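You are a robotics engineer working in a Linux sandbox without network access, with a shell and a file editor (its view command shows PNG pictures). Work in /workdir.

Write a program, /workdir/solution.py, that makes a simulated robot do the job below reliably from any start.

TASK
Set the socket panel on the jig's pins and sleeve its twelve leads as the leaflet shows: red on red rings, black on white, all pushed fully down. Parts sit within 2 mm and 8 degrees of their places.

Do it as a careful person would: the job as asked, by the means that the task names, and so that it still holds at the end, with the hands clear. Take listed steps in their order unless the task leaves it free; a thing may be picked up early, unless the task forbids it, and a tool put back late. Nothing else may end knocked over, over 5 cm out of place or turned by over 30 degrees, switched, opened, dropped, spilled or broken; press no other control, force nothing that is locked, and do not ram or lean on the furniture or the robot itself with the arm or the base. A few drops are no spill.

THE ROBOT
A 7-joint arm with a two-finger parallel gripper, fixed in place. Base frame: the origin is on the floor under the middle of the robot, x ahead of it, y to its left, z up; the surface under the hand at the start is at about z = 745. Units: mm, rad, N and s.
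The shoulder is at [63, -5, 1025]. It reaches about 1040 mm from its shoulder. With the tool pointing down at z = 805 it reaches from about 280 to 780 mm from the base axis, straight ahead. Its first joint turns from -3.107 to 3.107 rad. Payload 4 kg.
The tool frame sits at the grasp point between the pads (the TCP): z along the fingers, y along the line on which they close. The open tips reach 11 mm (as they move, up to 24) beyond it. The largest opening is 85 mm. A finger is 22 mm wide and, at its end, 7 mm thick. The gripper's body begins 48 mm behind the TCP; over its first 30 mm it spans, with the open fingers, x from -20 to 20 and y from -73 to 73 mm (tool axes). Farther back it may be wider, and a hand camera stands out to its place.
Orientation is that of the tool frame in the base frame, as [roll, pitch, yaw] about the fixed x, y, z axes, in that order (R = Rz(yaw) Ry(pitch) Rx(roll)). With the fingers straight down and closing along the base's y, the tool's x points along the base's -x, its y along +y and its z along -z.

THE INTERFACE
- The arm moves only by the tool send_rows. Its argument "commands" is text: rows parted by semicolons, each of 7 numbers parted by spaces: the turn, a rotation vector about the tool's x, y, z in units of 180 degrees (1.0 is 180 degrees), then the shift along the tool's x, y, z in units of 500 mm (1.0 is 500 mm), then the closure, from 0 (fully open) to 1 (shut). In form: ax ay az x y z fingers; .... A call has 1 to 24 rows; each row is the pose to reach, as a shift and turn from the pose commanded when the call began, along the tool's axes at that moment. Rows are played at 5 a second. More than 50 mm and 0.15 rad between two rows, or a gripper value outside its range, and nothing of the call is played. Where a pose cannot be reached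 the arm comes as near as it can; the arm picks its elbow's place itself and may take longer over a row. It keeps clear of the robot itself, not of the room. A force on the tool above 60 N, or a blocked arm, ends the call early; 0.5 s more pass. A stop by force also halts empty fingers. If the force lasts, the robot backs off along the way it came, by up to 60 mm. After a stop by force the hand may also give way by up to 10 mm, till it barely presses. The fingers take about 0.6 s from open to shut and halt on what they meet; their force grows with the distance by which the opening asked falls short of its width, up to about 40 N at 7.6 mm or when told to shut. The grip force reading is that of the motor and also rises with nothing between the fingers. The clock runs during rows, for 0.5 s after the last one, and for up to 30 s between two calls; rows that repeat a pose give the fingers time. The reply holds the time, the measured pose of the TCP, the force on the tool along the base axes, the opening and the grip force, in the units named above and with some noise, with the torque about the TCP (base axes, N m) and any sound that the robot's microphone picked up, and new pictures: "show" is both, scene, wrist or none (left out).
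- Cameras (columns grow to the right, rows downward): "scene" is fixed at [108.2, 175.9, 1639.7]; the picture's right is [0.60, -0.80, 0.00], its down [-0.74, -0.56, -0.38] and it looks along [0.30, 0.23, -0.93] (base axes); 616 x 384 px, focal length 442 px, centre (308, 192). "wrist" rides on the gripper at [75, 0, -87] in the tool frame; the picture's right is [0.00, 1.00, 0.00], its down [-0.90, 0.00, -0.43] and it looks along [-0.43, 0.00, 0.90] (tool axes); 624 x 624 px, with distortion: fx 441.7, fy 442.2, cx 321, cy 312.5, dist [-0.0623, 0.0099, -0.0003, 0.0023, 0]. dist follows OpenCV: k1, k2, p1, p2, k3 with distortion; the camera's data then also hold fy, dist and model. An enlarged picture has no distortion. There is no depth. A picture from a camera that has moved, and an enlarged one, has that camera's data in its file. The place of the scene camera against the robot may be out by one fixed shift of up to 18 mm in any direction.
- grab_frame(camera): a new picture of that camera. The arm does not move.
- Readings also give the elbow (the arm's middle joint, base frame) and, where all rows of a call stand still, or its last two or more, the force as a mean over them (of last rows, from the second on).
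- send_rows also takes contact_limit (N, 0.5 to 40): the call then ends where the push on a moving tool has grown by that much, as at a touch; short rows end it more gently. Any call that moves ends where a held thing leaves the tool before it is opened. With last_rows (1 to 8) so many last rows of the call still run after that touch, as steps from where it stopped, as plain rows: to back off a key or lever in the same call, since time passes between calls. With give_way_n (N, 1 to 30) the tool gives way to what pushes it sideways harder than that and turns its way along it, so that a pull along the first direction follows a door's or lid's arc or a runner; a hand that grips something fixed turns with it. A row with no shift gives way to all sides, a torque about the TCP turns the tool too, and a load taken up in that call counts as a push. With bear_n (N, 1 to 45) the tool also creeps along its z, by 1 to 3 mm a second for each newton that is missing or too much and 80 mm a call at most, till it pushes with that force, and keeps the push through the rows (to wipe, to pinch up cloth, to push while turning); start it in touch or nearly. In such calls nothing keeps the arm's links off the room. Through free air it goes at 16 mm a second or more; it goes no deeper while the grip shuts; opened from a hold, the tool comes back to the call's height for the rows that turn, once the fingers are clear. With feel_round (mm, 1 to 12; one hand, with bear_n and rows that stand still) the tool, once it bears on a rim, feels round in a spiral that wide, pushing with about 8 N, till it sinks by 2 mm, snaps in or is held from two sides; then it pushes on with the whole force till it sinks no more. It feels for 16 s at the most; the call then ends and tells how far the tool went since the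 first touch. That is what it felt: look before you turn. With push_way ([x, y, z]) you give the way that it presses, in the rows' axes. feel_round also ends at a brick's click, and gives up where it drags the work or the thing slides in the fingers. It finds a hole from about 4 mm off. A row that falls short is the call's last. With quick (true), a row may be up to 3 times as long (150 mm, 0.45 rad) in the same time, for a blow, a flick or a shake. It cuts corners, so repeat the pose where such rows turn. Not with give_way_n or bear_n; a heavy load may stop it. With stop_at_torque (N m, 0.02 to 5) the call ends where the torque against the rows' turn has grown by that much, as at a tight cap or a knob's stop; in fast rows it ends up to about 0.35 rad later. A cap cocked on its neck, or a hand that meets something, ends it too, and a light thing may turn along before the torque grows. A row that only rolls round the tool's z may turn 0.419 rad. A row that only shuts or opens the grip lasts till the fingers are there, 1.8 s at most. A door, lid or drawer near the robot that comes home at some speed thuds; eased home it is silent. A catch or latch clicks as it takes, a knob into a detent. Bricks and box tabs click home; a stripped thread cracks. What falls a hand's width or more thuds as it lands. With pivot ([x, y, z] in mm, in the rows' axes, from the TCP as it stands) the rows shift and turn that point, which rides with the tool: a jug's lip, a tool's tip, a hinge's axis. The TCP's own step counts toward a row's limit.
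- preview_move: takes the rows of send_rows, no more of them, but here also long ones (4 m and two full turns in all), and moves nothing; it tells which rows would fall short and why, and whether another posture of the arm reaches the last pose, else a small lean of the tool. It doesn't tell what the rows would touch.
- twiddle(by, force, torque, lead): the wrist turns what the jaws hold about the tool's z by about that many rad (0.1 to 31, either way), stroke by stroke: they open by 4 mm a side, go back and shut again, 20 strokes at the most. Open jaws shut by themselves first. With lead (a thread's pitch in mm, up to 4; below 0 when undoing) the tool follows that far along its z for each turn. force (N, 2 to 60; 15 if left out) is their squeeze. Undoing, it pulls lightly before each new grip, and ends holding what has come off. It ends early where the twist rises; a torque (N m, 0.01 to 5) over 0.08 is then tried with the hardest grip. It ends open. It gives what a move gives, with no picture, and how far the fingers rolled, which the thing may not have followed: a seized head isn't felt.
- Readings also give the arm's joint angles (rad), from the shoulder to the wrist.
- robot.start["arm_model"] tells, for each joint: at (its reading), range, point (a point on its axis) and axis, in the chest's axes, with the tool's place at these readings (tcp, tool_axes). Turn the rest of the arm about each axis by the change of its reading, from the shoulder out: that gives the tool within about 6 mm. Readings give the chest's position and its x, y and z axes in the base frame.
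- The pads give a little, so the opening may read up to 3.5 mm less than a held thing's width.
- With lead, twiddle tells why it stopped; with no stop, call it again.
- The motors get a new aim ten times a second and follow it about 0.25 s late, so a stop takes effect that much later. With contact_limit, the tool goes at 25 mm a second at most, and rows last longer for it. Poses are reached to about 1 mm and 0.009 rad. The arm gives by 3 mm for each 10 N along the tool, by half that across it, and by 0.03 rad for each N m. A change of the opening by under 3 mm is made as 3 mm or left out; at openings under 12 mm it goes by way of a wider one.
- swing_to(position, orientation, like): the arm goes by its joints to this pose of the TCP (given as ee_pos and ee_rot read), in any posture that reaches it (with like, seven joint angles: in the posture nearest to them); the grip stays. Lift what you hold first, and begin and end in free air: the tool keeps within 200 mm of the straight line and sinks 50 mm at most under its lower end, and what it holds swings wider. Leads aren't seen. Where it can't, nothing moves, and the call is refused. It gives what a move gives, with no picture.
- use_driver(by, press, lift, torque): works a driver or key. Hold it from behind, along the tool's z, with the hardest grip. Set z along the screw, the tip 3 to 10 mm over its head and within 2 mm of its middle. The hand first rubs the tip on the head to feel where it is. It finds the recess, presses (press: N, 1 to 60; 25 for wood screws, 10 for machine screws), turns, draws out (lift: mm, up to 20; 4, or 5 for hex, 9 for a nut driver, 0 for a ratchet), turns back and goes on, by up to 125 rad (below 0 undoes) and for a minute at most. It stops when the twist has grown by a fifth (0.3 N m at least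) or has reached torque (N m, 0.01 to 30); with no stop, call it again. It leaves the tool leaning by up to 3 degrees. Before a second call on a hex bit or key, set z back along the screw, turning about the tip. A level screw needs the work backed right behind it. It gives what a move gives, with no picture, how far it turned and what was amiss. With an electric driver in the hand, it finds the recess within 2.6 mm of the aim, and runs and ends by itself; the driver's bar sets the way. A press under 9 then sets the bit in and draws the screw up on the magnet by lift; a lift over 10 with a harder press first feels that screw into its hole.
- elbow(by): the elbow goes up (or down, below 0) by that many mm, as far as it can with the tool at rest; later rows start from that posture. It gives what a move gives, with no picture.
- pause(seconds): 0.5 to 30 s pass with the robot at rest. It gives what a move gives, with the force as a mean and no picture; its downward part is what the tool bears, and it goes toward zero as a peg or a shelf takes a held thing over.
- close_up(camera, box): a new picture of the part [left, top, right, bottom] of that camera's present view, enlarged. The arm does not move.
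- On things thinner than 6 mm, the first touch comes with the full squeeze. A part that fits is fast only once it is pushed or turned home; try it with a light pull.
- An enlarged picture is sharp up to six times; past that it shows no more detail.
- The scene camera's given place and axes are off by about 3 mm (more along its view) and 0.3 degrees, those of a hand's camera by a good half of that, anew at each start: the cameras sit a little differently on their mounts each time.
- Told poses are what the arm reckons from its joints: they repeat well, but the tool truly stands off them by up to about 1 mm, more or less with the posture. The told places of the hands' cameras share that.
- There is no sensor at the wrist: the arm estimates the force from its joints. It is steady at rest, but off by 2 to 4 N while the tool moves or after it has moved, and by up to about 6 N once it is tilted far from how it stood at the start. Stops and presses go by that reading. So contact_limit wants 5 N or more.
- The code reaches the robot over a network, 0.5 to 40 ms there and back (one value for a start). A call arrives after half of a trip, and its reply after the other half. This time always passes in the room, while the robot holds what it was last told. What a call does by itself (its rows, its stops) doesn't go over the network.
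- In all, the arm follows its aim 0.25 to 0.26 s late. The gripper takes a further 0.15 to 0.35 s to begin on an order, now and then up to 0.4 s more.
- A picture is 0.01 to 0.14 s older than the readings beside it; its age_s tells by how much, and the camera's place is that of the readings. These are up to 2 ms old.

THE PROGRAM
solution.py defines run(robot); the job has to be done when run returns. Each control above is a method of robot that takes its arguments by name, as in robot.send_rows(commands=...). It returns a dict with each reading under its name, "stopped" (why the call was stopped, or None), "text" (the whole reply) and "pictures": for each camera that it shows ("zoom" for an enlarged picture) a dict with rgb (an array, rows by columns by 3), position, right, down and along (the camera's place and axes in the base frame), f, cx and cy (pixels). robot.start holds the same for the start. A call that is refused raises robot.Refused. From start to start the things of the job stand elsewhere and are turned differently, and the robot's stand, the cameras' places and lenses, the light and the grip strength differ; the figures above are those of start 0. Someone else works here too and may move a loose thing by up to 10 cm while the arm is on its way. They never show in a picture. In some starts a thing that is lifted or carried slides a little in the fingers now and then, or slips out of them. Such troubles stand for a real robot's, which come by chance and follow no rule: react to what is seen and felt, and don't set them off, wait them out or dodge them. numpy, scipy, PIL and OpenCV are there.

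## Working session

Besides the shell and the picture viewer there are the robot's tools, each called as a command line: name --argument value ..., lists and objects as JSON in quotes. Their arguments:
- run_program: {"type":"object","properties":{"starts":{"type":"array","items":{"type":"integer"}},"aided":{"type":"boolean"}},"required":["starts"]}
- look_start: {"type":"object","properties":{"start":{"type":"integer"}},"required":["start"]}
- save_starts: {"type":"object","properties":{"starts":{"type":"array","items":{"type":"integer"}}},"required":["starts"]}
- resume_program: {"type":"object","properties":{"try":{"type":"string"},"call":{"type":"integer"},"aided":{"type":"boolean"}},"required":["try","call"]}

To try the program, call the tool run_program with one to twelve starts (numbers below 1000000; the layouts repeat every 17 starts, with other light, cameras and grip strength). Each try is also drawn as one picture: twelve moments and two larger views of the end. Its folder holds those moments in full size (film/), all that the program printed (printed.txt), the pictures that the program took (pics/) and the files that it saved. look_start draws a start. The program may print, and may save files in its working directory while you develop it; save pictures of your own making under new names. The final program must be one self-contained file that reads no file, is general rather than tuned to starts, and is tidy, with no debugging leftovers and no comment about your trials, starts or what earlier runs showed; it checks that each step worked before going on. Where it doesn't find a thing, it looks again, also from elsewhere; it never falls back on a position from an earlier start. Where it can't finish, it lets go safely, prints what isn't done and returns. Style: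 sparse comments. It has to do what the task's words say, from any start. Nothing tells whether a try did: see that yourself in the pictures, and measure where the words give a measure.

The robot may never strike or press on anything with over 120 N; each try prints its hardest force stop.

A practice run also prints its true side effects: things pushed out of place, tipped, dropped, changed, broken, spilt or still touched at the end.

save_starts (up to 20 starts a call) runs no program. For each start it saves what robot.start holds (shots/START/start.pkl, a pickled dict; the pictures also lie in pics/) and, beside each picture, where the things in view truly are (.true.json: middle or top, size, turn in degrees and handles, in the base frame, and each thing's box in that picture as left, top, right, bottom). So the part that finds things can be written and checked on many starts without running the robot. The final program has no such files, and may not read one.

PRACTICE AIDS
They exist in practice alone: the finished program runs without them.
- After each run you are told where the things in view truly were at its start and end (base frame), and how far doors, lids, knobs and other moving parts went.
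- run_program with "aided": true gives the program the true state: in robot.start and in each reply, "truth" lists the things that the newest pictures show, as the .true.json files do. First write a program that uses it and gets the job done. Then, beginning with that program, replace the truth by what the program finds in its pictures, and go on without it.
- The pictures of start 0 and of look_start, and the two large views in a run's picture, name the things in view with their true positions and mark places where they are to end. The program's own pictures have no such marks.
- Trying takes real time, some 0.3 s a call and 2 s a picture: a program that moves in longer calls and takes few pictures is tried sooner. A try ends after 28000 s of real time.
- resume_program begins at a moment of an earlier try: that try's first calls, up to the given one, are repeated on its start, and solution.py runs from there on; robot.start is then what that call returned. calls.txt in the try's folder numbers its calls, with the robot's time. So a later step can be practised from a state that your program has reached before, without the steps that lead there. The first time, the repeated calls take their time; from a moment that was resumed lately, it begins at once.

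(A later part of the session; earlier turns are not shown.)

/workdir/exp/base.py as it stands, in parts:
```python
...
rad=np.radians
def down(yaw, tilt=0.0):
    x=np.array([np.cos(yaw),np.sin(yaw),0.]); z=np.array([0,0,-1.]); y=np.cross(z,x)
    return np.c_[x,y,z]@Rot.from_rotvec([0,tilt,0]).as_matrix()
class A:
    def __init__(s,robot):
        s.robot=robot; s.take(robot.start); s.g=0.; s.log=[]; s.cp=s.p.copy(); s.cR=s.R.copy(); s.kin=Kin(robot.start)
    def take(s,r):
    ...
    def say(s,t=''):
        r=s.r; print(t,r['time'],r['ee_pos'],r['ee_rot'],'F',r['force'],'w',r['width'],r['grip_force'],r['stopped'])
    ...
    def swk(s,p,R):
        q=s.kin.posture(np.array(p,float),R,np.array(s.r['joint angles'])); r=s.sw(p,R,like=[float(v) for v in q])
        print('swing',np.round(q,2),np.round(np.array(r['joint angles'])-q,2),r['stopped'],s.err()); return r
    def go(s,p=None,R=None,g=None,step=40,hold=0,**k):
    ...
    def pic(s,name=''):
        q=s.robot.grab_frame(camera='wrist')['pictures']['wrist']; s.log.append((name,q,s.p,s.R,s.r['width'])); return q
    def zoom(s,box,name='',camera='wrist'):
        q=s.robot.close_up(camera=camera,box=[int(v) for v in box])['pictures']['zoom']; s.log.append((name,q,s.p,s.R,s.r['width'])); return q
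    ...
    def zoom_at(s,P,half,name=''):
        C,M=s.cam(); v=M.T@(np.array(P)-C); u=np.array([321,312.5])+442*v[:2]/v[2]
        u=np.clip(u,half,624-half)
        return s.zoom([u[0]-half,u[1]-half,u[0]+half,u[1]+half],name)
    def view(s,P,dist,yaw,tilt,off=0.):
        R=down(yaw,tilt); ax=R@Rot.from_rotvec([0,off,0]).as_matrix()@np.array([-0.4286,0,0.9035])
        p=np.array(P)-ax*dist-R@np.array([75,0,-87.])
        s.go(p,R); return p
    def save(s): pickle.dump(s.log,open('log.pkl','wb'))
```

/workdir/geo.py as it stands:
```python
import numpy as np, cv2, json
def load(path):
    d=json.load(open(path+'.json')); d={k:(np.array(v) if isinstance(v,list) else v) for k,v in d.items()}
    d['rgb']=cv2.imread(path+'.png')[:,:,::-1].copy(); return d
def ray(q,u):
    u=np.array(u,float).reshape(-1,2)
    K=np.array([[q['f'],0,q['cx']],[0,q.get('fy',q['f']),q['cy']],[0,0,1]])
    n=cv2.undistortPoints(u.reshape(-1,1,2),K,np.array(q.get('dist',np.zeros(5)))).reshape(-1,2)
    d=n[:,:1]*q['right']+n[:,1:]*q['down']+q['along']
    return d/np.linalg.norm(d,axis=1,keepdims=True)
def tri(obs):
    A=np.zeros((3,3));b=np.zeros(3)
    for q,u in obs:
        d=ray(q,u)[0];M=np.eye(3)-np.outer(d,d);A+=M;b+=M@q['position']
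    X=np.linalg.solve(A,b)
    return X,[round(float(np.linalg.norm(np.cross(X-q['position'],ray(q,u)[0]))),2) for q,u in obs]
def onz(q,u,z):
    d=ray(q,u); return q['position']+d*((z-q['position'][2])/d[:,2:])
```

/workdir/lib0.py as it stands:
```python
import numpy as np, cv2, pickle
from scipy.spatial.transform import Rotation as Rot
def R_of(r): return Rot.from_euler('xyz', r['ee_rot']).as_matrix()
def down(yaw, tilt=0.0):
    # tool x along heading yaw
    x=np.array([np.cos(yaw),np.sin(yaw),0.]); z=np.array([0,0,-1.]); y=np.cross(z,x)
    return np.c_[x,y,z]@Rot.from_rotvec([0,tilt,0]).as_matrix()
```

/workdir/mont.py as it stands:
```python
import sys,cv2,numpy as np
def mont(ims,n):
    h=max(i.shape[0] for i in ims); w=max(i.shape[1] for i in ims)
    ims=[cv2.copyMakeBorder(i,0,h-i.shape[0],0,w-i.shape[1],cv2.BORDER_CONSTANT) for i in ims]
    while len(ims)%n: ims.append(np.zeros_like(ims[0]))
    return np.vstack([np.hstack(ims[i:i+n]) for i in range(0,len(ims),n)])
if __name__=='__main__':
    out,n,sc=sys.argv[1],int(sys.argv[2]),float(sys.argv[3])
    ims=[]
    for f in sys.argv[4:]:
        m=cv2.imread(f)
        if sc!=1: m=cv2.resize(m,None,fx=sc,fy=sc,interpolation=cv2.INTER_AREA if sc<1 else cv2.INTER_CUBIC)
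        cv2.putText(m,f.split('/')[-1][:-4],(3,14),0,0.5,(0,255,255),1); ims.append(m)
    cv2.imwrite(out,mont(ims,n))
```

View /workdir/v/a.png

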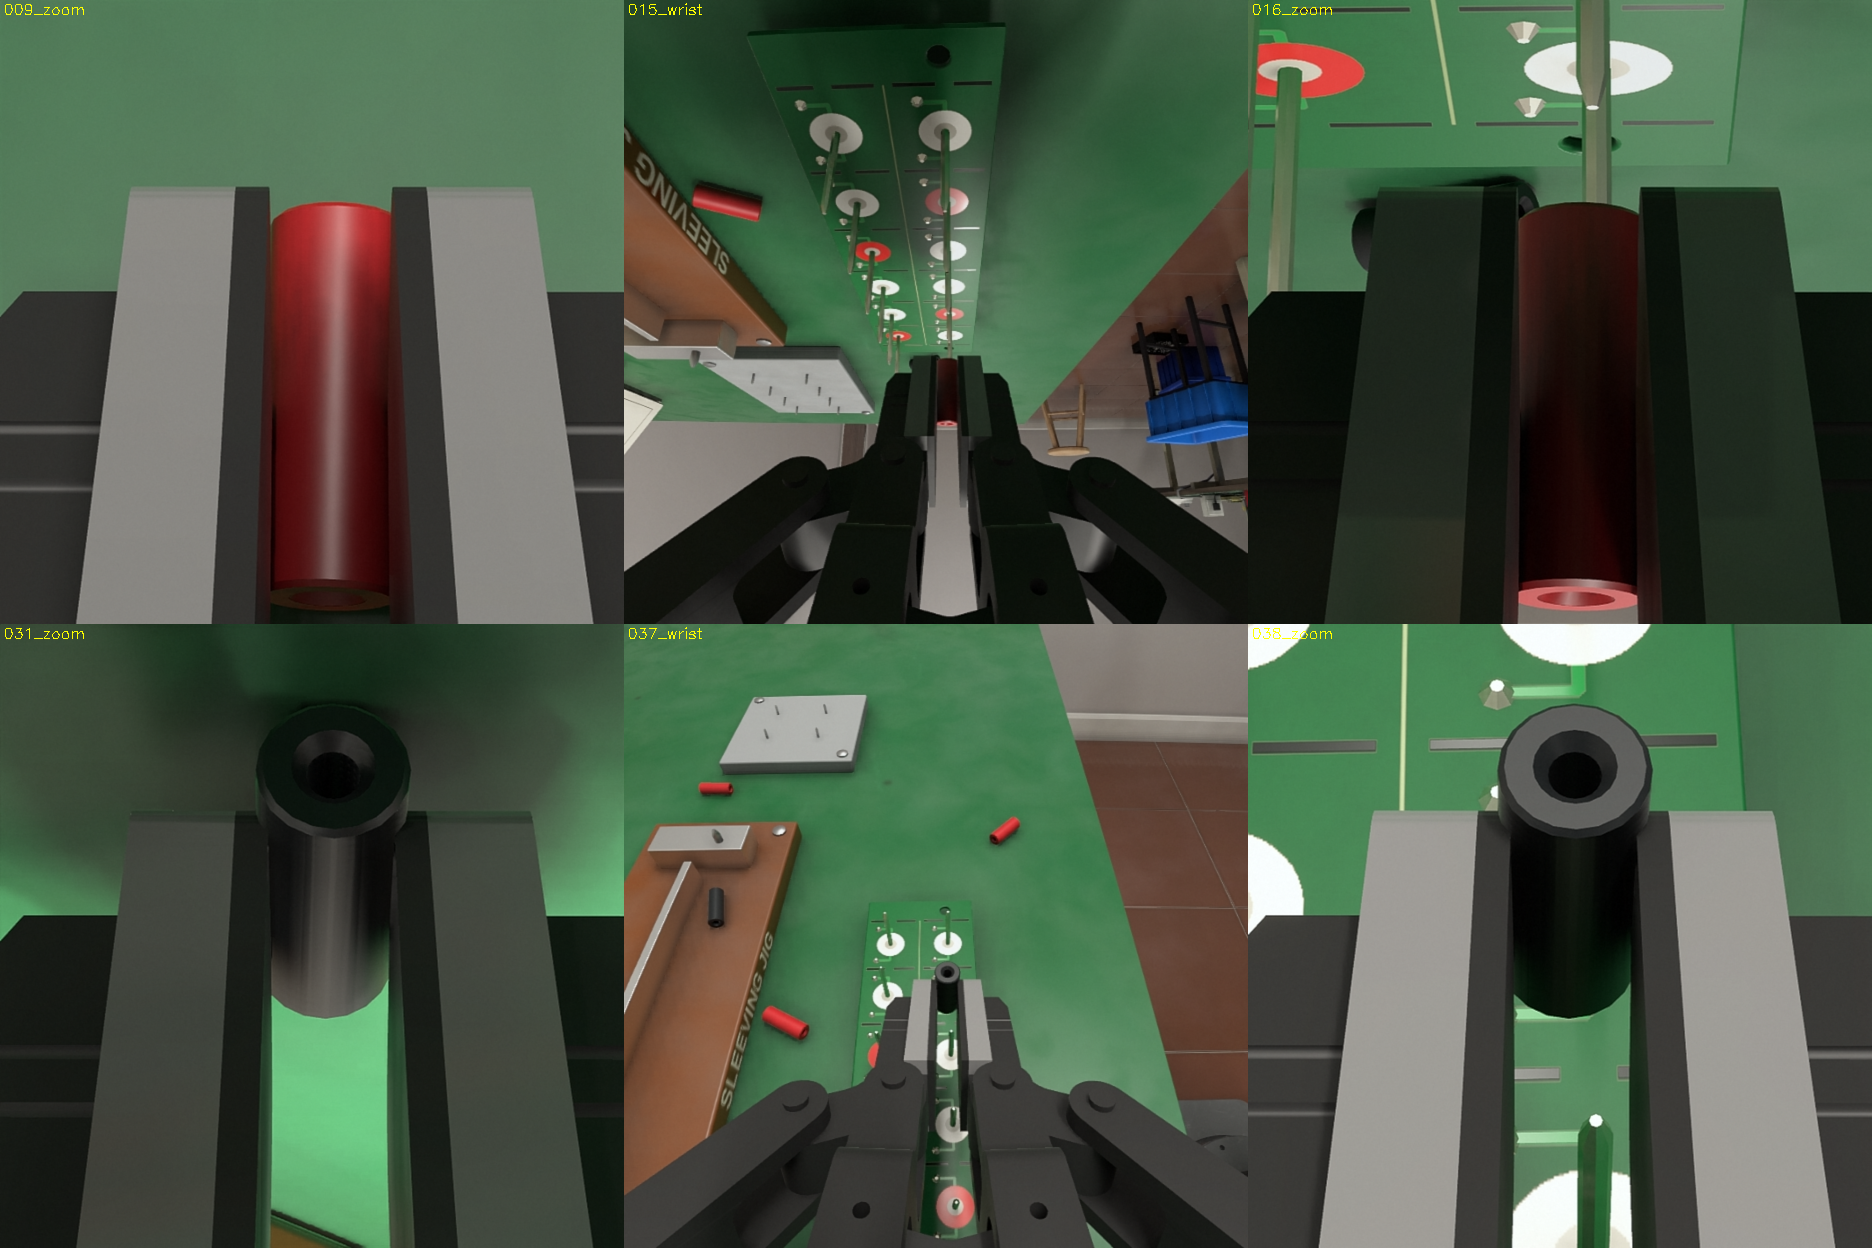

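```bash
cd /workdir
python3 - <<'EOF'
import pickle,numpy as np
from lib0 import *
np.set_printoptions(precision=2,suppress=True,linewidth=200)
for i in range(17):
    s=pickle.load(open(f'shots/{i}/start.pkl','rb'));q=s['pictures']['wrist'];R=np.array(s['arm_model']['tool_axes']).T
    print(i,R.T@(q['position']-s['ee_pos']),R.T@q['along']*100,R.T@q['right']*100,q['f'],q['fy'],q['cx'],q['cy'],q['dist'][:2],q['rgb'].shape)
EOF
cat > exp/e5.py <<'EOF'
def run(robot):
    a=A(robot)
    sc=robot.start['pictures']['scene']
    def zs(P,h):
        v=np.array([sc['right'],sc['down'],sc['along']])@(P-sc['position']); u=np.array([sc['cx'],sc['cy']])+sc['f']*v[:2]/v[2]
        a.zoom([max(0,u[0]-1.6*h),max(0,u[1]-h),u[0]+1.6*h,u[1]+h],'scene','scene')
    al=sc['along']; P=sc['position']+al*620; print(P)
    hd=np.arctan2(al[1],al[0])
    z=-sc['right']; 
    for nm,R in (('side',np.c_[-sc['down'],np.cross(z,-sc['down']),z]),('front',np.c_[-sc['along'],np.cross(z,-sc['along']),z])):
        R=Rot.from_matrix(R).as_matrix(); p=P+R[:,2]*100
        a.swk(p,R); a.go(g=0.8,hold=3); zs(P,100); 
        a.go(g=0.3,hold=3); zs(P,100); 
    a.save()
EOF
cat kin.py exp/base.py exp/e5.py > solution.py
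```

```text
0 [ 75.11   0.27 -88.11] [-42.97  -0.04  90.3 ] [ -0.04 100.     0.03] 441.7 442.2 321.0 312.5 [-0.06  0.01] (624, 624, 3)
1 [ 75.26  -0.33 -88.35] [-42.98   0.12  90.29] [ -0.04 100.    -0.15] 441.7 442.2 321.0 312.5 [-0.06  0.01] (624, 624, 3)
2 [ 75.24   0.26 -87.76] [-43.02  -0.11  90.27] [  0.03 100.     0.13] 441.7 442.2 321.0 312.5 [-0.06  0.01] (624, 624, 3)
3 [ 75.54   0.47 -88.16] [-43.06   0.02  90.26] [ -0.02 100.    -0.03] 441.7 442.2 321.0 312.5 [-0.06  0.01] (624, 624, 3)
4 [ 74.83   0.18 -87.98] [-42.96  -0.09  90.3 ] [ -0.09 100.     0.06] 441.7 442.2 321.0 312.5 [-0.06  0.01] (624, 624, 3)
5 [ 75.51  -0.14 -87.99] [-43.12   0.05  90.23] [  0.02 100.    -0.04] 441.7 442.2 321.0 312.5 [-0.06  0.01] (624, 624, 3)
6 [ 75.11   0.04 -87.89] [-42.98   0.01  90.29] [  0.   100.    -0.02] 441.7 442.2 321.0 312.5 [-0.06  0.01] (624, 624, 3)
7 [ 74.89  -0.59 -88.11] [-42.91  -0.02  90.33] [  0.05 100.     0.04] 441.7 442.2 321.0 312.5 [-0.06  0.01] (624, 624, 3)
8 [ 74.64  -0.51 -87.97] [-43.14   0.1   90.22] [  0.05 100.    -0.09] 441.7 442.2 321.0 312.5 [-0.06  0.01] (624, 624, 3)
9 [ 75.29  -0.18 -87.81] [-42.97  -0.17  90.3 ] [  0.02 100.     0.21] 441.7 442.2 321.0 312.5 [-0.06  0.01] (624, 624, 3)
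10 [ 74.91  -0.58 -87.89] [-43.07   0.03  90.25] [  0.01 100.    -0.03] 441.7 442.2 321.0 312.5 [-0.06  0.01] (624, 624, 3)
11 [ 74.84   0.23 -87.75] [-43.13   0.03  90.22] [  0.07 100.     0.  ] 441.7 442.2 321.0 312.5 [-0.06  0.01] (624, 624, 3)
12 [ 75.32   0.01 -88.18] [-43.    -0.05  90.28] [  0.08 100.     0.1 ] 441.7 442.2 321.0 312.5 [-0.06  0.01] (624, 624, 3)
13 [ 75.77   0.08 -87.74] [-42.94   0.01  90.31] [  0.03 100.     0.  ] 441.7 442.2 321.0 312.5 [-0.06  0.01] (624, 624, 3)
14 [ 75.13   0.13 -87.84] [-43.19  -0.07  90.19] [ -0.14 100.     0.  ] 441.7 442.2 321.0 312.5 [-0.06  0.01] (624, 624, 3)
15 [ 75.41  -0.93 -88.29] [-43.09   0.09  90.24] [  0.13 100.    -0.04] 441.7 442.2 321.0 312.5 [-0.06  0.01] (624, 624, 3)
16 [ 75.13  -0.7  -88.44] [-43.16   0.02  90.21] [  0.08 100.     0.01] 441.7 442.2 321.0 312.5 [-0.06  0.01] (624, 624, 3)
```

run_program --starts '[16]'

```text
start 16: the program ran to its end; ended at 26 s after 10 calls; force stops 0; side effects: none; picture: runs/009_start16/film.png
truly, at the start (base frame, mm): twelve-up socket panel middle [478.0, 184.0, 763.0], turned 123.0 degrees; long black sleeve middle [379.0, 575.0, 748.0], turned 67.0 degrees; long black sleeve middle [197.0, 407.0, 749.0], turned 156.0 degrees; long black sleeve middle [181.0, 481.0, 749.0], turned -132.0 degrees; long black sleeve middle [393.0, 386.0, 749.0], turned -72.0 degrees; long black sleeve middle [335.0, 709.0, 749.0], turned 148.0 degrees; long black sleeve middle [125.0, 685.0, 749.0], turned -140.0 degrees; long black sleeve middle [262.0, 499.0, 749.0], turned 30.0 degrees; long black sleeve middle [136.0, 596.0, 749.0], turned -93.0 degrees; long red sleeve middle [299.0, 390.0, 749.0], turned 111.0 degrees; long red sleeve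 middle [435.0, 611.0, 749.0], turned 13.0 degrees; long red sleeve middle [589.0, 196.0, 749.0], turned -169.0 degrees; long red sleeve middle [345.0, 376.0, 749.0], turned 19.0 degrees
truly, at the end (base frame, mm): twelve-up socket panel middle [478.0, 184.0, 763.0], turned 123.0 degrees; long black sleeve middle [197.0, 407.0, 749.0], turned 156.0 degrees; long black sleeve middle [181.0, 481.0, 749.0], turned -132.0 degrees; long black sleeve middle [393.0, 386.0, 749.0], turned -72.0 degrees; long black sleeve middle [125.0, 685.0, 749.0], turned -140.0 degrees; long black sleeve middle [136.0, 596.0, 749.0], turned -93.0 degrees; long red sleeve middle [299.0, 390.0, 749.0], turned 111.0 degrees; long red sleeve middle [589.0, 196.0, 749.0], turned -169.0 degrees; long red sleeve middle [345.0, 376.0, 749.0], turned 19.0 degrees
[323.482 175.952 973.186]
swing [-0.05  1.19 -0.8   1.61 -0.15  1.92  1.9 ] [ 0.    0.03 -0.01 -0.02  0.01 -0.   -0.01] None (array([-0.35, -0.01,  0.41]), array([-0.23, -0.03, -0.04]))
swing [-0.05  1.19 -0.8   1.61 -0.15  1.92 -2.81] [ 0.05 -0.02  0.1  -0.02 -0.02  0.01  0.08] None (array([-0.05, -0.01, -0.09]), array([-0.12, -0.13,  0.12]))
```

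```bash
cd /workdir; python3 - <<'EOF'
import pickle,numpy as np,cv2
from mont import mont
L=pickle.load(open('runs/009_start16/log.pkl','rb'))
ims=[]
def pr(q,P):
    v=(P-q['position'])@np.array([q['right'],q['down'],q['along']]).T; return (np.array([q['cx'],q['cy']])+q['f']*v[...,:2]/v[...,2:])*1.5
for k,(n,q,p,R,w) in enumerate(L):
    m=cv2.resize(q['rgb'][:,:,::-1],None,fx=1.5,fy=1.5,interpolation=cv2.INTER_CUBIC); m=(255*(m/255.)**0.6).astype(np.uint8)
    e=0 if k<2 else 1
    for z in range(-350,51,25):
        for x in range(-100,126,25):
            P=np.zeros(3);P[2]=z;P[e]=x;u=pr(q,p+R@P).astype(int); cv2.circle(m,tuple(u),2 if x%100 or z%100 else 4,(0,0,255) if (x or z) else (0,255,255),-1)
    ims.append(m)
cv2.imwrite('v/a.png',mont(ims,2))
EOF
```

```text
(no output)
```

View /workdir/v/a.png

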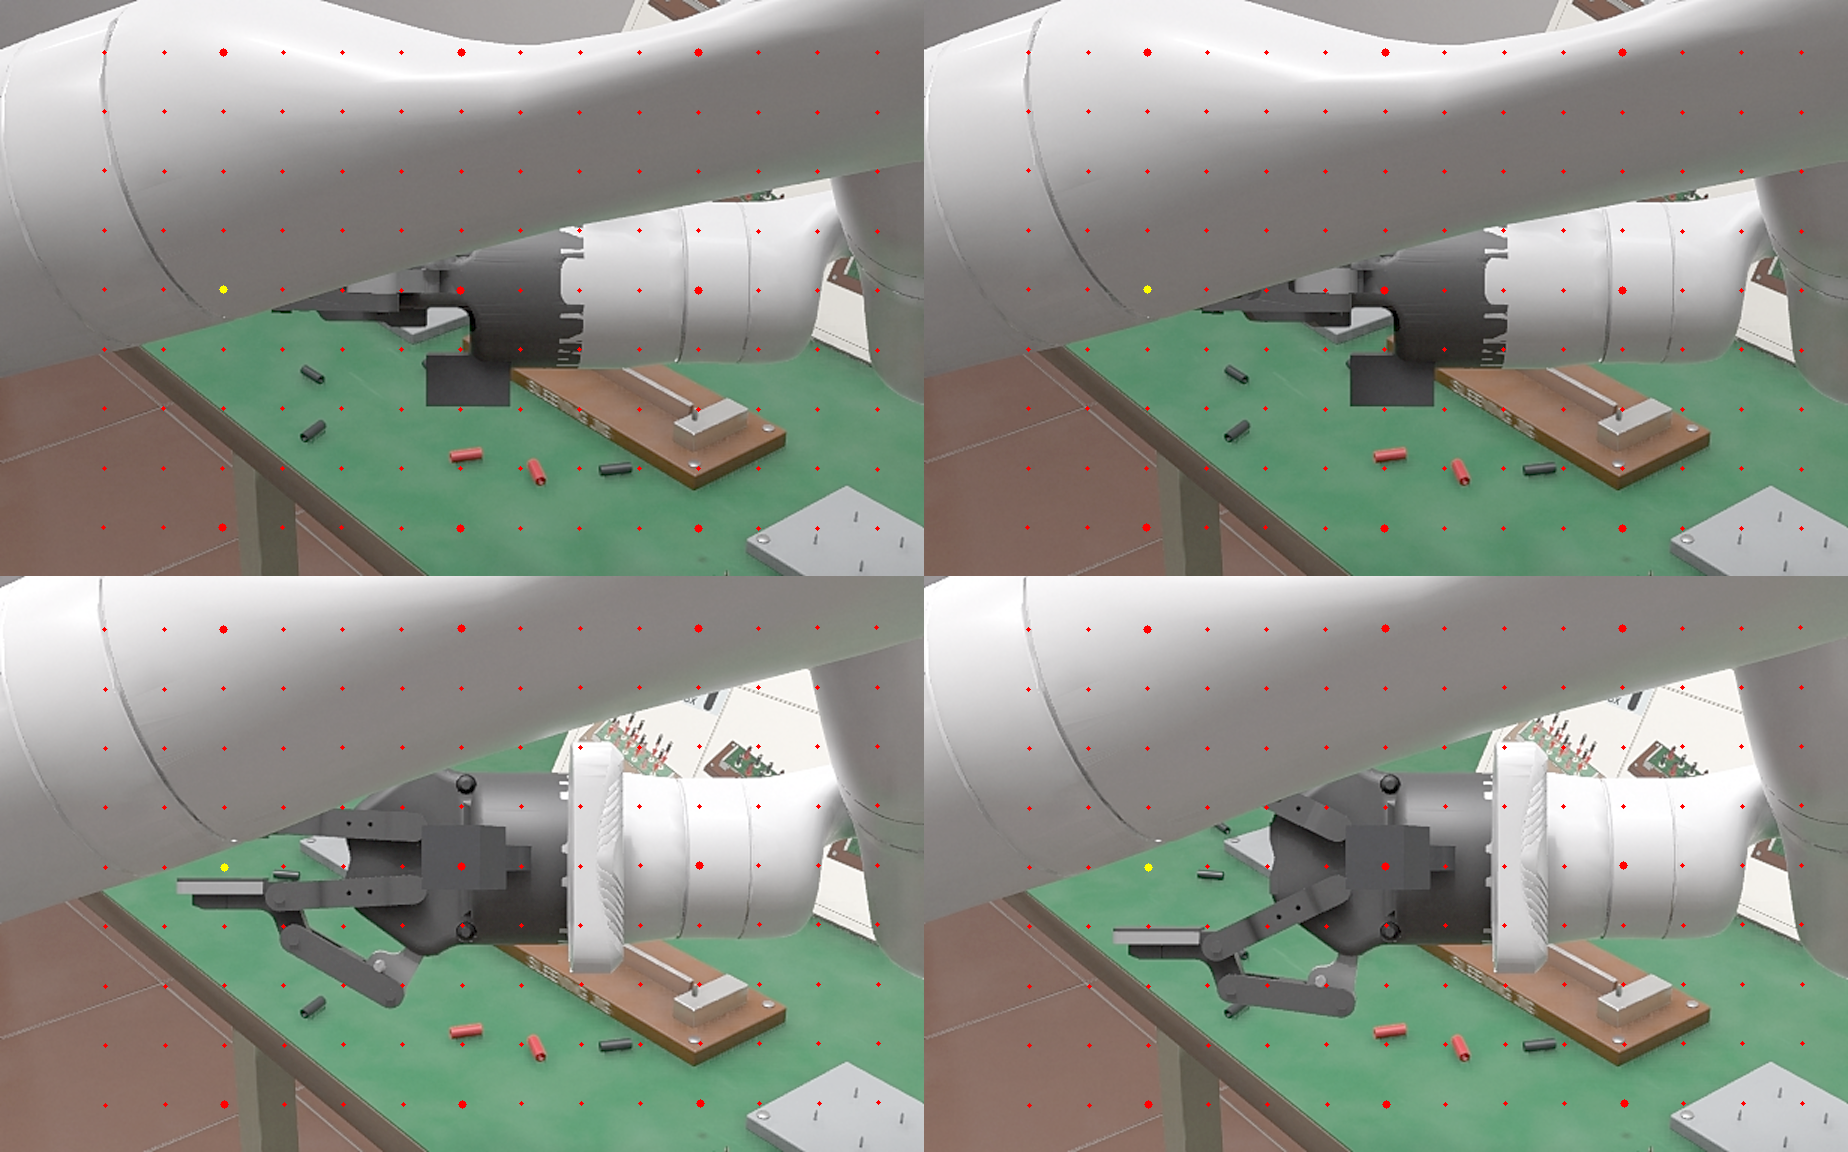

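```bash
cd /workdir; cat > exp/e5.py <<'EOF'
def run(robot):
    a=A(robot)
    sc=robot.start['pictures']['scene']
    def zs(P,h):
        v=np.array([sc['right'],sc['down'],sc['along']])@(P-sc['position']); u=np.array([sc['cx'],sc['cy']])+sc['f']*v[:2]/v[2]
        a.zoom([max(0,u[0]-1.6*h),max(0,u[1]-h),u[0]+1.6*h,u[1]+h],'scene','scene')
    al=sc['along']; P=sc['position']+al*620+sc['right']*150+sc['down']*20; print(P)
    al=(P-sc['position'])/np.linalg.norm(P-sc['position']); z=sc['down']-al*(sc['down']@al); z/=np.linalg.norm(z); x=np.cross(z,al)
    for nm,R in (('side',np.c_[x,np.cross(z,x),z]),('front',np.c_[al,np.cross(z,al),z])):
        R=Rot.from_matrix(R).as_matrix(); p=P+R[:,2]*70
        a.swk(p,R); a.go(g=0.8,hold=3); zs(P,85); zs(p,40); 
    a.save()
EOF
cat kin.py exp/base.py exp/e5.py > solution.py
```

```text
(no output)
```

run_program --starts '[16]'

```text
start 16: the program ran to its end; ended at 18 s after 8 calls; force stops 0; side effects: none; picture: runs/010_start16/film.png
truly, at the start (base frame, mm): twelve-up socket panel middle [478.0, 184.0, 763.0], turned 123.0 degrees; long black sleeve middle [379.0, 575.0, 748.0], turned 67.0 degrees; long black sleeve middle [197.0, 407.0, 749.0], turned 156.0 degrees; long black sleeve middle [181.0, 481.0, 749.0], turned -132.0 degrees; long black sleeve middle [393.0, 386.0, 749.0], turned -72.0 degrees; long black sleeve middle [335.0, 709.0, 749.0], turned 148.0 degrees; long black sleeve middle [125.0, 685.0, 749.0], turned -140.0 degrees; long black sleeve middle [262.0, 499.0, 749.0], turned 30.0 degrees; long black sleeve middle [136.0, 596.0, 749.0], turned -93.0 degrees; long red sleeve middle [299.0, 390.0, 749.0], turned 111.0 degrees; long red sleeve middle [435.0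, 611.0, 749.0], turned 13.0 degrees; long red sleeve middle [589.0, 196.0, 749.0], turned -169.0 degrees; long red sleeve middle [345.0, 376.0, 749.0], turned 19.0 degrees
truly, at the end (base frame, mm): twelve-up socket panel middle [478.0, 184.0, 763.0], turned 123.0 degrees; long black sleeve middle [197.0, 407.0, 749.0], turned 156.0 degrees; long black sleeve middle [181.0, 481.0, 749.0], turned -132.0 degrees; long black sleeve middle [393.0, 386.0, 749.0], turned -72.0 degrees; long black sleeve middle [136.0, 596.0, 749.0], turned -93.0 degrees; long red sleeve middle [299.0, 390.0, 749.0], turned 111.0 degrees; long red sleeve middle [589.0, 196.0, 749.0], turned -169.0 degrees; long red sleeve middle [345.0, 376.0, 749.0], turned 19.0 degrees
[473.479 184.626 955.174]
swing [ 0.63  0.64  0.    1.6   0.44  1.2  -0.98] [ 0.01  0.    0.02 -0.   -0.02 -0.    0.02] None (array([-0.39, -0.45, -0.09]), array([ 0.05,  0.25, -0.  ]))
swing [0.63 0.64 0.   1.6  0.44 1.2  0.59] [-0.01  0.   -0.01 -0.    0.    0.01 -0.  ] None (array([-0.29,  0.05,  0.21]), array([-0.03,  0.06, -0.2 ]))
```

```bash
cd /workdir; python3 - <<'EOF'
import pickle,numpy as np,cv2
from mont import mont
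L=pickle.load(open('runs/010_start16/log.pkl','rb'))
ims=[]
def pr(q,P):
    v=(P-q['position'])@np.array([q['right'],q['down'],q['along']]).T; return (np.array([q['cx'],q['cy']])+q['f']*v[...,:2]/v[...,2:])*1.5
for k,(n,q,p,R,w) in enumerate(L):
    m=cv2.resize(q['rgb'][:,:,::-1],None,fx=1.5,fy=1.5,interpolation=cv2.INTER_CUBIC); m=(255*(m/255.)**0.6).astype(np.uint8)
    e=0 if k<2 else 1; st=10 if k%2 else 25
    for z in range(-350,51,st):
        for x in range(-100,126,st):
            P=np.zeros(3);P[2]=z;P[e]=x;u=pr(q,p+R@P).astype(int); cv2.circle(m,tuple(u),2 if x%100 or z%100 else 4,(0,0,255) if (x or z) else (0,255,255),-1)
    ims.append(m)
cv2.imwrite('v/a.png',mont(ims,2))
EOF
cat > exp/e6.py <<'EOF'
def run(robot):
    a=A(robot)
    # start 0: plate edge through (637.6,145.7)-(575.95,207.2), top 755; probe finger back and finger side
    M=np.array([606.8,176.4]); n=np.array([-.7063,-.7079])
    R=down(rad(-45)); a.swk([M[0],M[1],850],R); a.go(g=0.9,hold=2)
    for d in (9,11,13,15,17,19,21):
        P=M+n*d; a.go([P[0],P[1],786]); a.go([P[0],P[1],765],step=2,contact_limit=6); print('back',d,round((a.p[:2]-M)@n-a.r['width']/2,1),'tip z',round(a.p[2]-23.8,1)); a.go(a.cp+[0,0,18])
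    R=down(rad(45)); a.go([M[0],M[1],800],R)
    for d in (8,10,12,14):
        P=M+n*d; a.go([P[0],P[1],786]); a.go([P[0],P[1],765],step=2,contact_limit=6); print('side',d,round((a.p[:2]-M)@n,1),'tip z',round(a.p[2]-23.8,1)); a.go(a.cp+[0,0,18])
    # jig block end (top 770) beside the base: outer face through (411.8,428.1)-(446.4,463)
    M=np.array([429.1,445.5])-np.array([.709,.705])*-10; n=np.array([-.709,.705]); 
    R=down(rad(45)); a.go([500,300,850]);a.go([M[0],M[1],850],R)
    for d in (12,14,16,18,20,22):
        P=M+n*d; a.go([P[0],P[1],800]); a.go([P[0],P[1],765],step=2,contact_limit=6); print('block',d,round((a.p[:2]-M)@n-a.r['width']/2,1),'tip z',round(a.p[2]-23.8,1)); a.go([P[0],P[1],800])
EOF
cat kin.py exp/base.py exp/e6.py > solution.py
```

```text
(no output)
```

View /workdir/v/a.png

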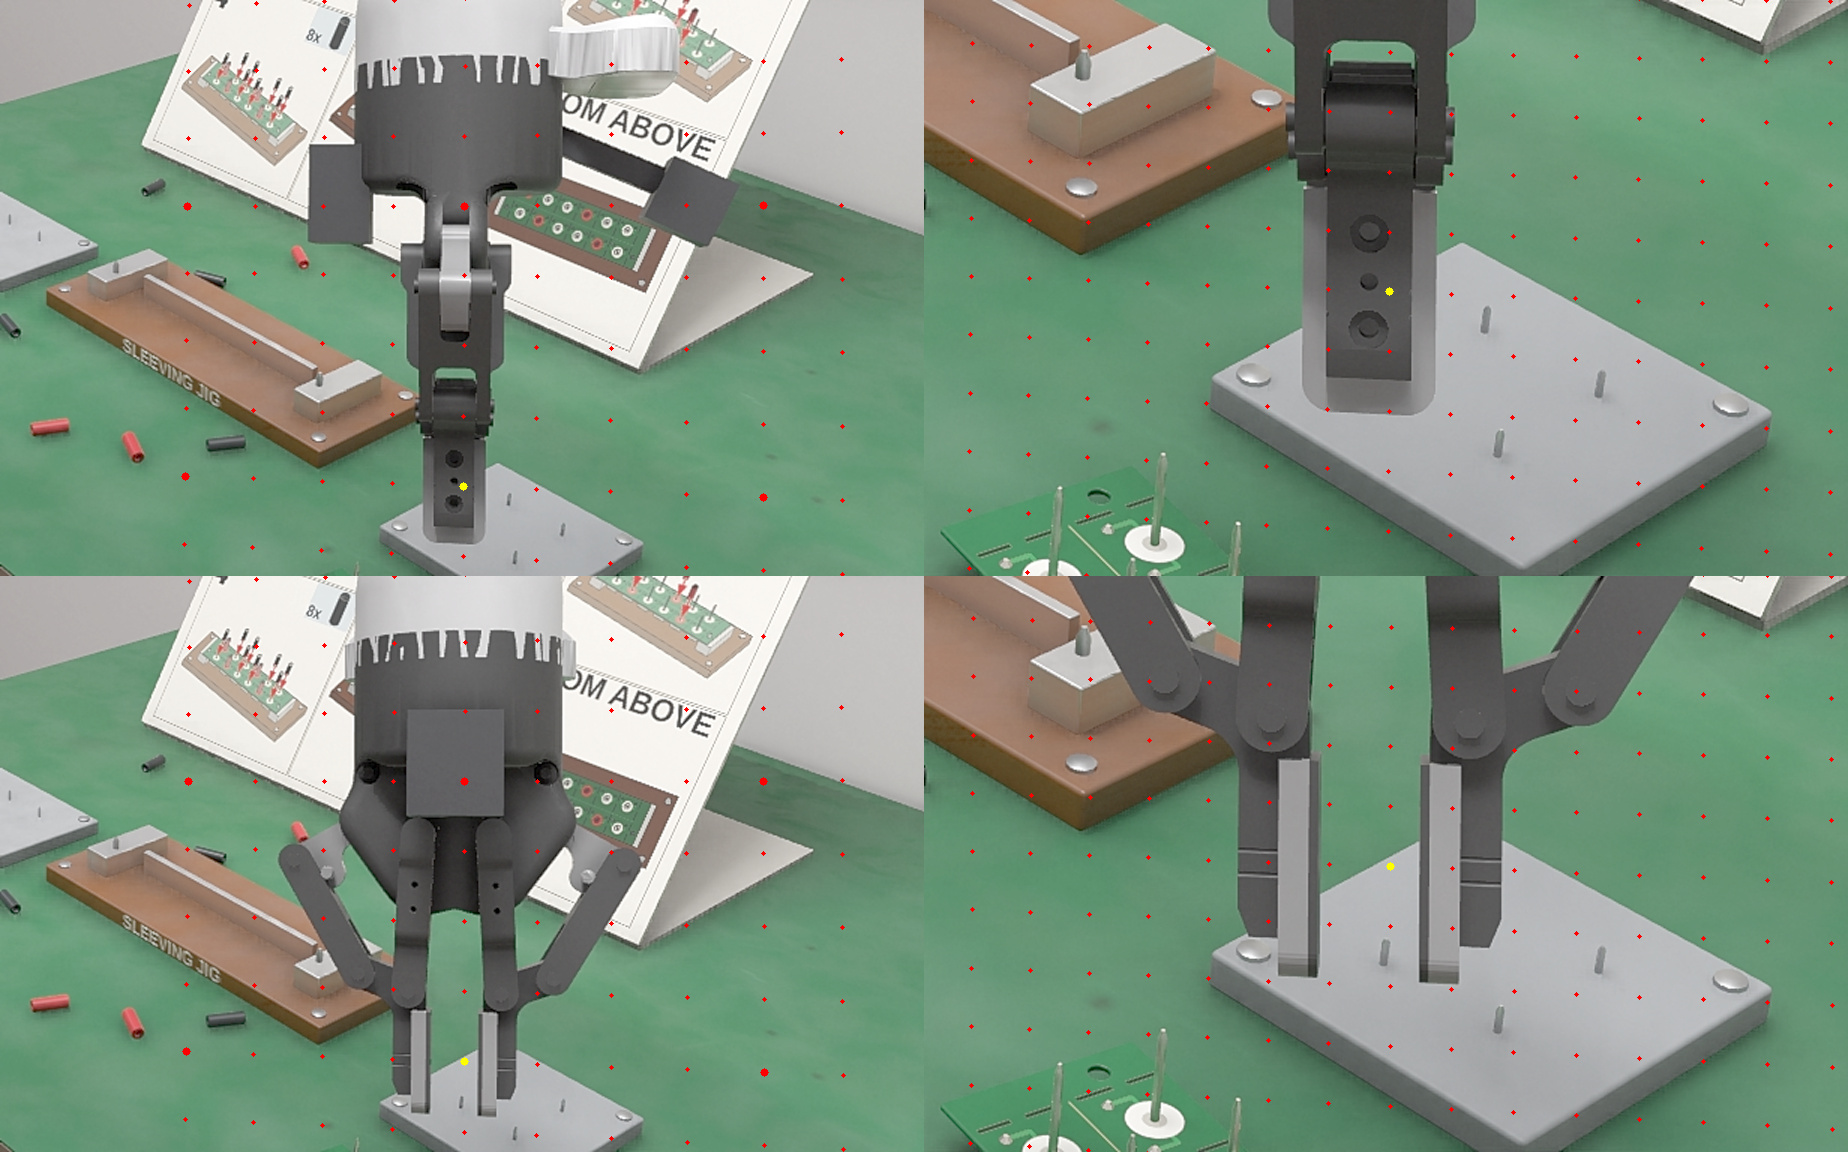

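run_program --starts '[0]'

```text
start 0: the program ran to its end; ended at 87 s after 56 calls; force stops 0; side effects: none; picture: runs/011_start0/film.png
truly, at the start (base frame, mm): twelve-up socket panel middle [390.0, 318.0, 763.0], turned -44.0 degrees; long black sleeve middle [447.0, 572.0, 749.0], turned 55.0 degrees; long black sleeve middle [442.0, 500.0, 748.0], turned 141.0 degrees; long black sleeve middle [586.0, 421.0, 749.0], turned -177.0 degrees; long black sleeve middle [530.0, 227.0, 749.0], turned -176.0 degrees; long black sleeve middle [297.0, 412.0, 749.0], turned 163.0 degrees; long black sleeve middle [235.0, 464.0, 749.0], turned 23.0 degrees; long black sleeve middle [527.0, 492.0, 749.0], turned 68.0 degrees; long black sleeve middle [519.0, 330.0, 761.0], turned -120.0 degrees; long red sleeve middle [458.0, 494.0, 748.0], turned 78.0 degrees; long red sleeve middle [624.0, 281.0, 748.0], turned -48.0 degrees; long red sleeve middle [465.0, 180.0, 749.0], turned -177.0 degrees; long red sleeve middle [452.0, 338.0, 749.0], turned 109.0 degrees; leaflet middle [602.0, 598.0, 878.0], turned -45.0 degrees
truly, at the end (base frame, mm): twelve-up socket panel middle [390.0, 318.0, 763.0], turned -44.0 degrees; long black sleeve middle [447.0, 572.0, 749.0], turned 55.0 degrees; long black sleeve middle [442.0, 500.0, 748.0], turned 141.0 degrees; long black sleeve middle [297.0, 412.0, 749.0], turned 163.0 degrees; long black sleeve middle [235.0, 464.0, 749.0], turned 23.0 degrees; long black sleeve middle [527.0, 492.0, 749.0], turned 68.0 degrees; long red sleeve middle [458.0, 494.0, 748.0], turned 78.0 degrees; long red sleeve middle [452.0, 338.0, 749.0], turned 109.0 degrees; leaflet middle [602.0, 598.0, 878.0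], turned -45.0 degrees
swing [ 0.31  0.8   0.    1.29  0.    1.05 -1.1 ] [ 0.01 -0.    0.03  0.   -0.02 -0.    0.01] None (array([ 0.2, -0.1,  0. ]), array([-0.11, -0.06, -0.21]))
back 9 4.7 tip z 755.0
back 11 7.6 tip z 755.0
back 13 9.3 tip z 749.0
back 15 10.7 tip z 749.3
back 17 12.7 tip z 749.0
back 19 15.7 tip z 744.9
back 21 17.5 tip z 744.8
side 8 7.8 tip z 755.2
side 10 10.0 tip z 755.1
side 12 12.4 tip z 755.2
side 14 13.9 tip z 745.1
block 12 8.4 tip z 764.9
block 14 10.3 tip z 764.9
block 16 12.6 tip z 757.1
block 18 14.2 tip z 757.1
block 20 16.2 tip z 757.0
block 22 17.7 tip z 757.0
```

```bash
cd /workdir
sed -n 26,33p runs/008_start0/calls.txt
python3 - <<'EOF'
from geo import *
np.set_printoptions(precision=2,suppress=True)
q=load('runs/008_start0/pics/038_zoom'); print(q['f'])
d=ray(q,(327,147))[0]; top=q['position']+d*q['f']*3.5/76.5/(d@q['along']); print('top',top)
print('rim',onz(q,(325,394),top[2]-19.5), 'tip',onz(q,(348,496),780))
EOF
```

```text
26 54.6 s send_rows
27 54.7 s close_up
28 60.8 s swing_to
29 61.9 s send_rows
30 62.0 s grab_frame
31 62.0 s close_up
32 63.3 s send_rows
33 69.4 s swing_to
2634.8
top [390.88 298.34 817.88]
rim [[388.51 300.72 798.38]] tip [[388.96 298.29 780.  ]]
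```

```bash
cd /workdir; cat > exp/e7.py <<'EOF'
def run(robot):
    a=A(robot); a.g=1; a.p=np.array([375.8,314.3,813.3]); a.R=down(rad(-45),rad(60)); a.r=dict(width=7.2)
    a.cp=np.array([390.3,300.1,802])-a.R@[0,0,23.8]; a.cR=a.R
    T=a.p+[-2,0,-17.9]
    Z=lambda n:a.zoom_at(a.p+a.R@[0,0,26],52,n)
    a.go(T+[0,0,3],step=5); a.say('above'); print(a.p-T); Z('above')
    for dz in (1,-1,-3,-5,-7):
        a.go(T+[0,0,dz],step=1,contact_limit=8); a.say(dz); print(a.p-T)
    Z('in')
    a.go(g=0.86,hold=3); a.say('open'); Z('open')
    a.go(a.cp+[0,0,15]); a.say('up'); Z('up'); a.pic()
    a.go(a.cp+[0,0,40]); R=down(rad(-45),rad(-20)); P=np.array([390.3,300.1,770.]); a.view(P,190,rad(-70),rad(-20),off=rad(10)); a.zoom_at(P,60)
EOF
cat kin.py exp/base.py exp/e7.py | sed 's/; s.kin=Kin(robot.start)//; s/s.take(robot.start); /s.p=np.zeros(3); s.R=np.eye(3); /' > solution.py
```

```text
(no output)
```

resume_program --try "runs/008_start0" --call 29

```text
start 0: the program ran to its end; ended at 74 s after 16 calls; force stops 0; side effects: none; picture: runs/012_start0/film.png
truly, at the start (base frame, mm): twelve-up socket panel middle [390.0, 318.0, 763.0], turned -44.0 degrees; long black sleeve middle [447.0, 572.0, 749.0], turned 55.0 degrees; long black sleeve middle [442.0, 500.0, 748.0], turned 141.0 degrees; long black sleeve middle [586.0, 421.0, 749.0], turned -177.0 degrees; long black sleeve middle [530.0, 227.0, 749.0], turned -176.0 degrees; long black sleeve middle [297.0, 412.0, 749.0], turned 163.0 degrees; long black sleeve middle [235.0, 464.0, 749.0], turned 23.0 degrees; long black sleeve middle [527.0, 492.0, 749.0], turned 68.0 degrees; long black sleeve middle [519.0, 330.0, 761.0], turned -120.0 degrees; long red sleeve middle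 [458.0, 494.0, 748.0], turned 78.0 degrees; long red sleeve middle [624.0, 281.0, 748.0], turned -48.0 degrees; long red sleeve middle [465.0, 180.0, 749.0], turned -177.0 degrees; long red sleeve middle [452.0, 338.0, 749.0], turned 109.0 degrees; leaflet middle [602.0, 598.0, 878.0], turned -45.0 degrees
truly, at the end (base frame, mm): twelve-up socket panel middle [390.0, 317.0, 763.0], turned -44.0 degrees; long black sleeve middle [447.0, 572.0, 749.0], turned 55.0 degrees; long black sleeve middle [442.0, 500.0, 748.0], turned 141.0 degrees; long black sleeve middle [390.0, 298.0, 768.0], turned 133.0 degrees; long black sleeve middle [297.0, 412.0, 749.0], turned 163.0 degrees; long black sleeve middle [235.0, 464.0, 749.0], turned 23.0 degrees; long black sleeve middle [527.0, 492.0, 749.0], turned 68.0 degrees; long black sleeve middle [519.0, 330.0, 761.0], turned -120.0 degrees; long red sleeve middle [458.0, 494.0, 748.0], turned 78.0 degrees; long red sleeve middle [464.0, 180.0, 748.0], turned -178.0 degrees; long red sleeve middle [452.0, 338.0, 749.0], turned 109.0 degrees; leaflet middle [602.0, 598.0, 878.0], turned -45.0 degrees
above 63.3 [373.8, 313.8, 798.5] [-3.141, -1.045, -0.782] F [-1.9, 2.3, 2.2] w 7.2 39.9 None
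[ 0.  -0.5  3.1]
1 64.2 [373.6, 313.6, 796.3] [-3.141, -1.045, -0.784] F [-2.2, 2.5, 2.3] w 7.2 40.0 None
[-0.2 -0.7  0.9]
-1 65.2 [373.8, 314.0, 795.0] [-3.141, -1.045, -0.784] F [-2.1, 2.6, 2.5] w 7.2 39.2 None
[ 0.  -0.3 -0.4]
-3 66.1 [373.6, 313.9, 792.7] [-3.141, -1.045, -0.784] F [-2.1, 2.4, 2.6] w 7.2 39.7 None
[-0.2 -0.4 -2.7]
-5 67.0 [373.7, 313.8, 790.6] [-3.141, -1.045, -0.784] F [-2.2, 2.3, 1.9] w 7.2 40.1 None
[-0.1 -0.5 -4.8]
-7 68.0 [373.7, 313.8, 789.2] [-3.141, -1.045, -0.784] F [-2.0, 2.5, 1.7] w 7.2 39.4 None
[-0.1 -0.5 -6.2]
open 69.7 [373.7, 313.8, 789.2] [-3.141, -1.045, -0.784] F [-2.0, 2.4, 1.7] w 12.1 0.0 None
up 70.5 [373.5, 313.6, 803.9] [-3.141, -1.045, -0.784] F [-3.2, 2.5, 0.9] w 12.1 0.1 None
```

```bash
cd /workdir; P=runs/012_start0/pics; F=($(ls $P/*.png | grep -v 000_)); python3 mont.py v/a.png 3 0.8 ${F[@]: -6}
```

```text
(no output)
```

View /workdir/v/a.png

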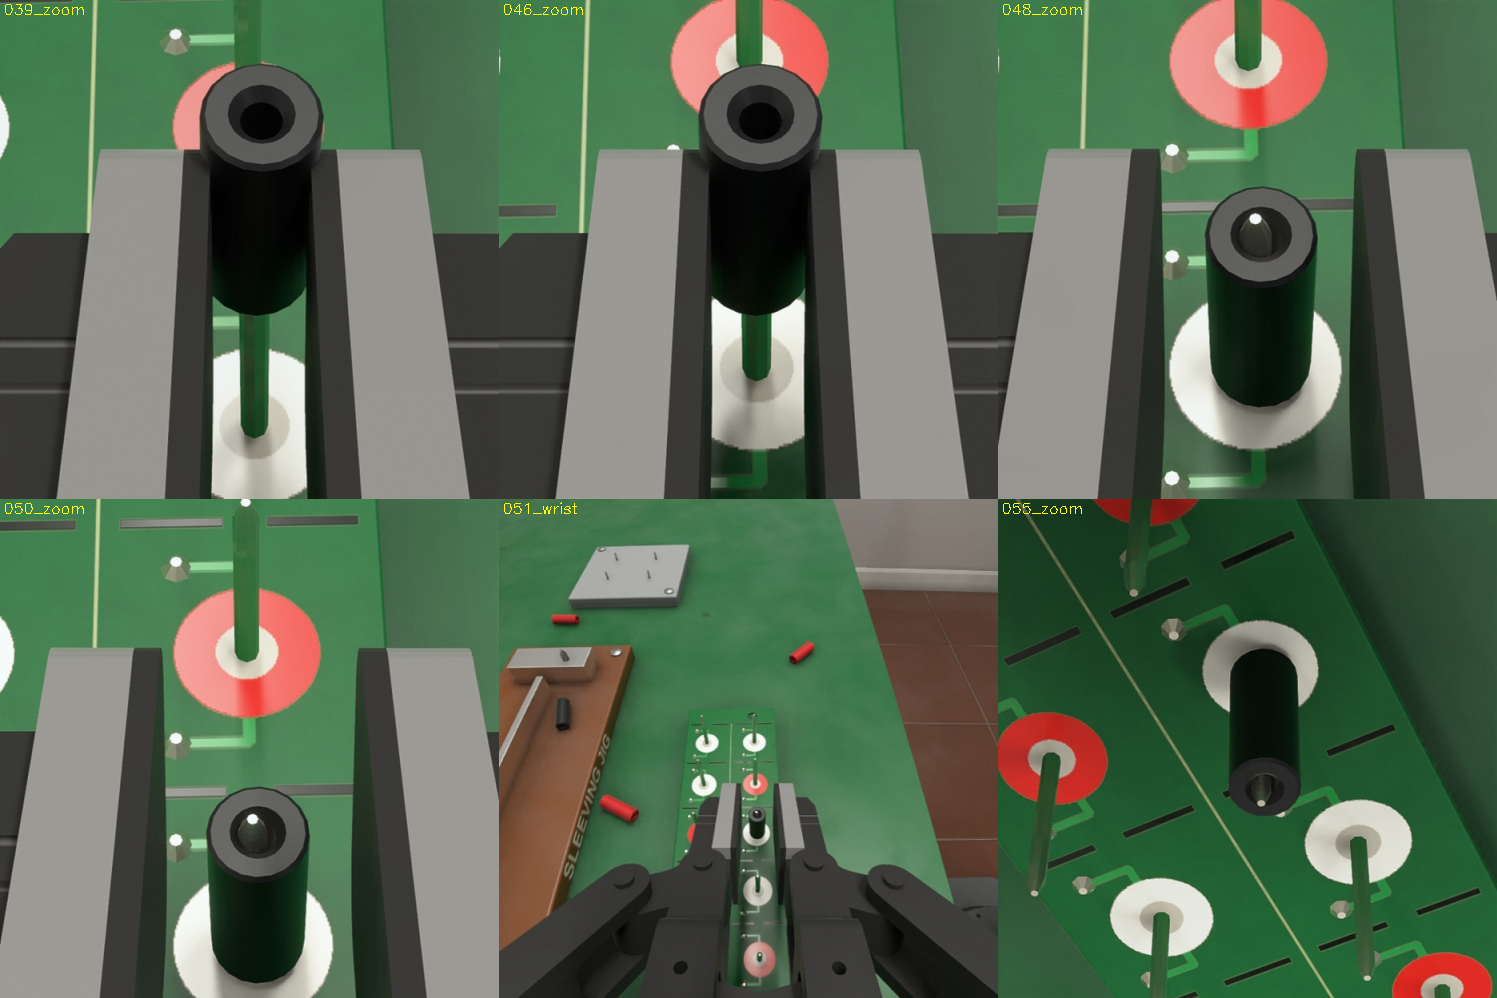

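```bash
cd /workdir; tail -3 runs/012_start0/calls.txt; cat > exp/e8.py <<'EOF'
def run(robot):
    a=A(robot); a.g=0.86
    P=np.array([389.7,298.6,770.])
    a.view(P,190,rad(-70),rad(-20),off=rad(10)); 
    R=down(rad(-45)); a.go([P[0],P[1],820],R); a.go(g=1-4/85,hold=4); a.say(); a.zoom_at(a.p+a.R@[0,0,30],52)
    for lim in (5,10,20,30):
        a.go([P[0],P[1],810]); a.go([P[0],P[1],785],step=1.5,contact_limit=lim); a.say(lim); print(a.p[2]-23.8)
    a.go([P[0],P[1],808])
    for z in (802,801,800,799,798,797,796,795):
        a.go([P[0],P[1],z],hold=2); print(z,a.p[2]-23.8,a.r['force'])
    a.go([P[0],P[1],830])
    a.view(P,190,rad(-70),rad(-20),off=rad(10)); a.zoom_at(P,60)
EOF
cat kin.py exp/base.py exp/e8.py | sed 's/; s.kin=Kin(robot.start)//' > solution.py
```

```text
43 71.5 s send_rows
44 74.4 s send_rows
45 74.4 s close_up
```

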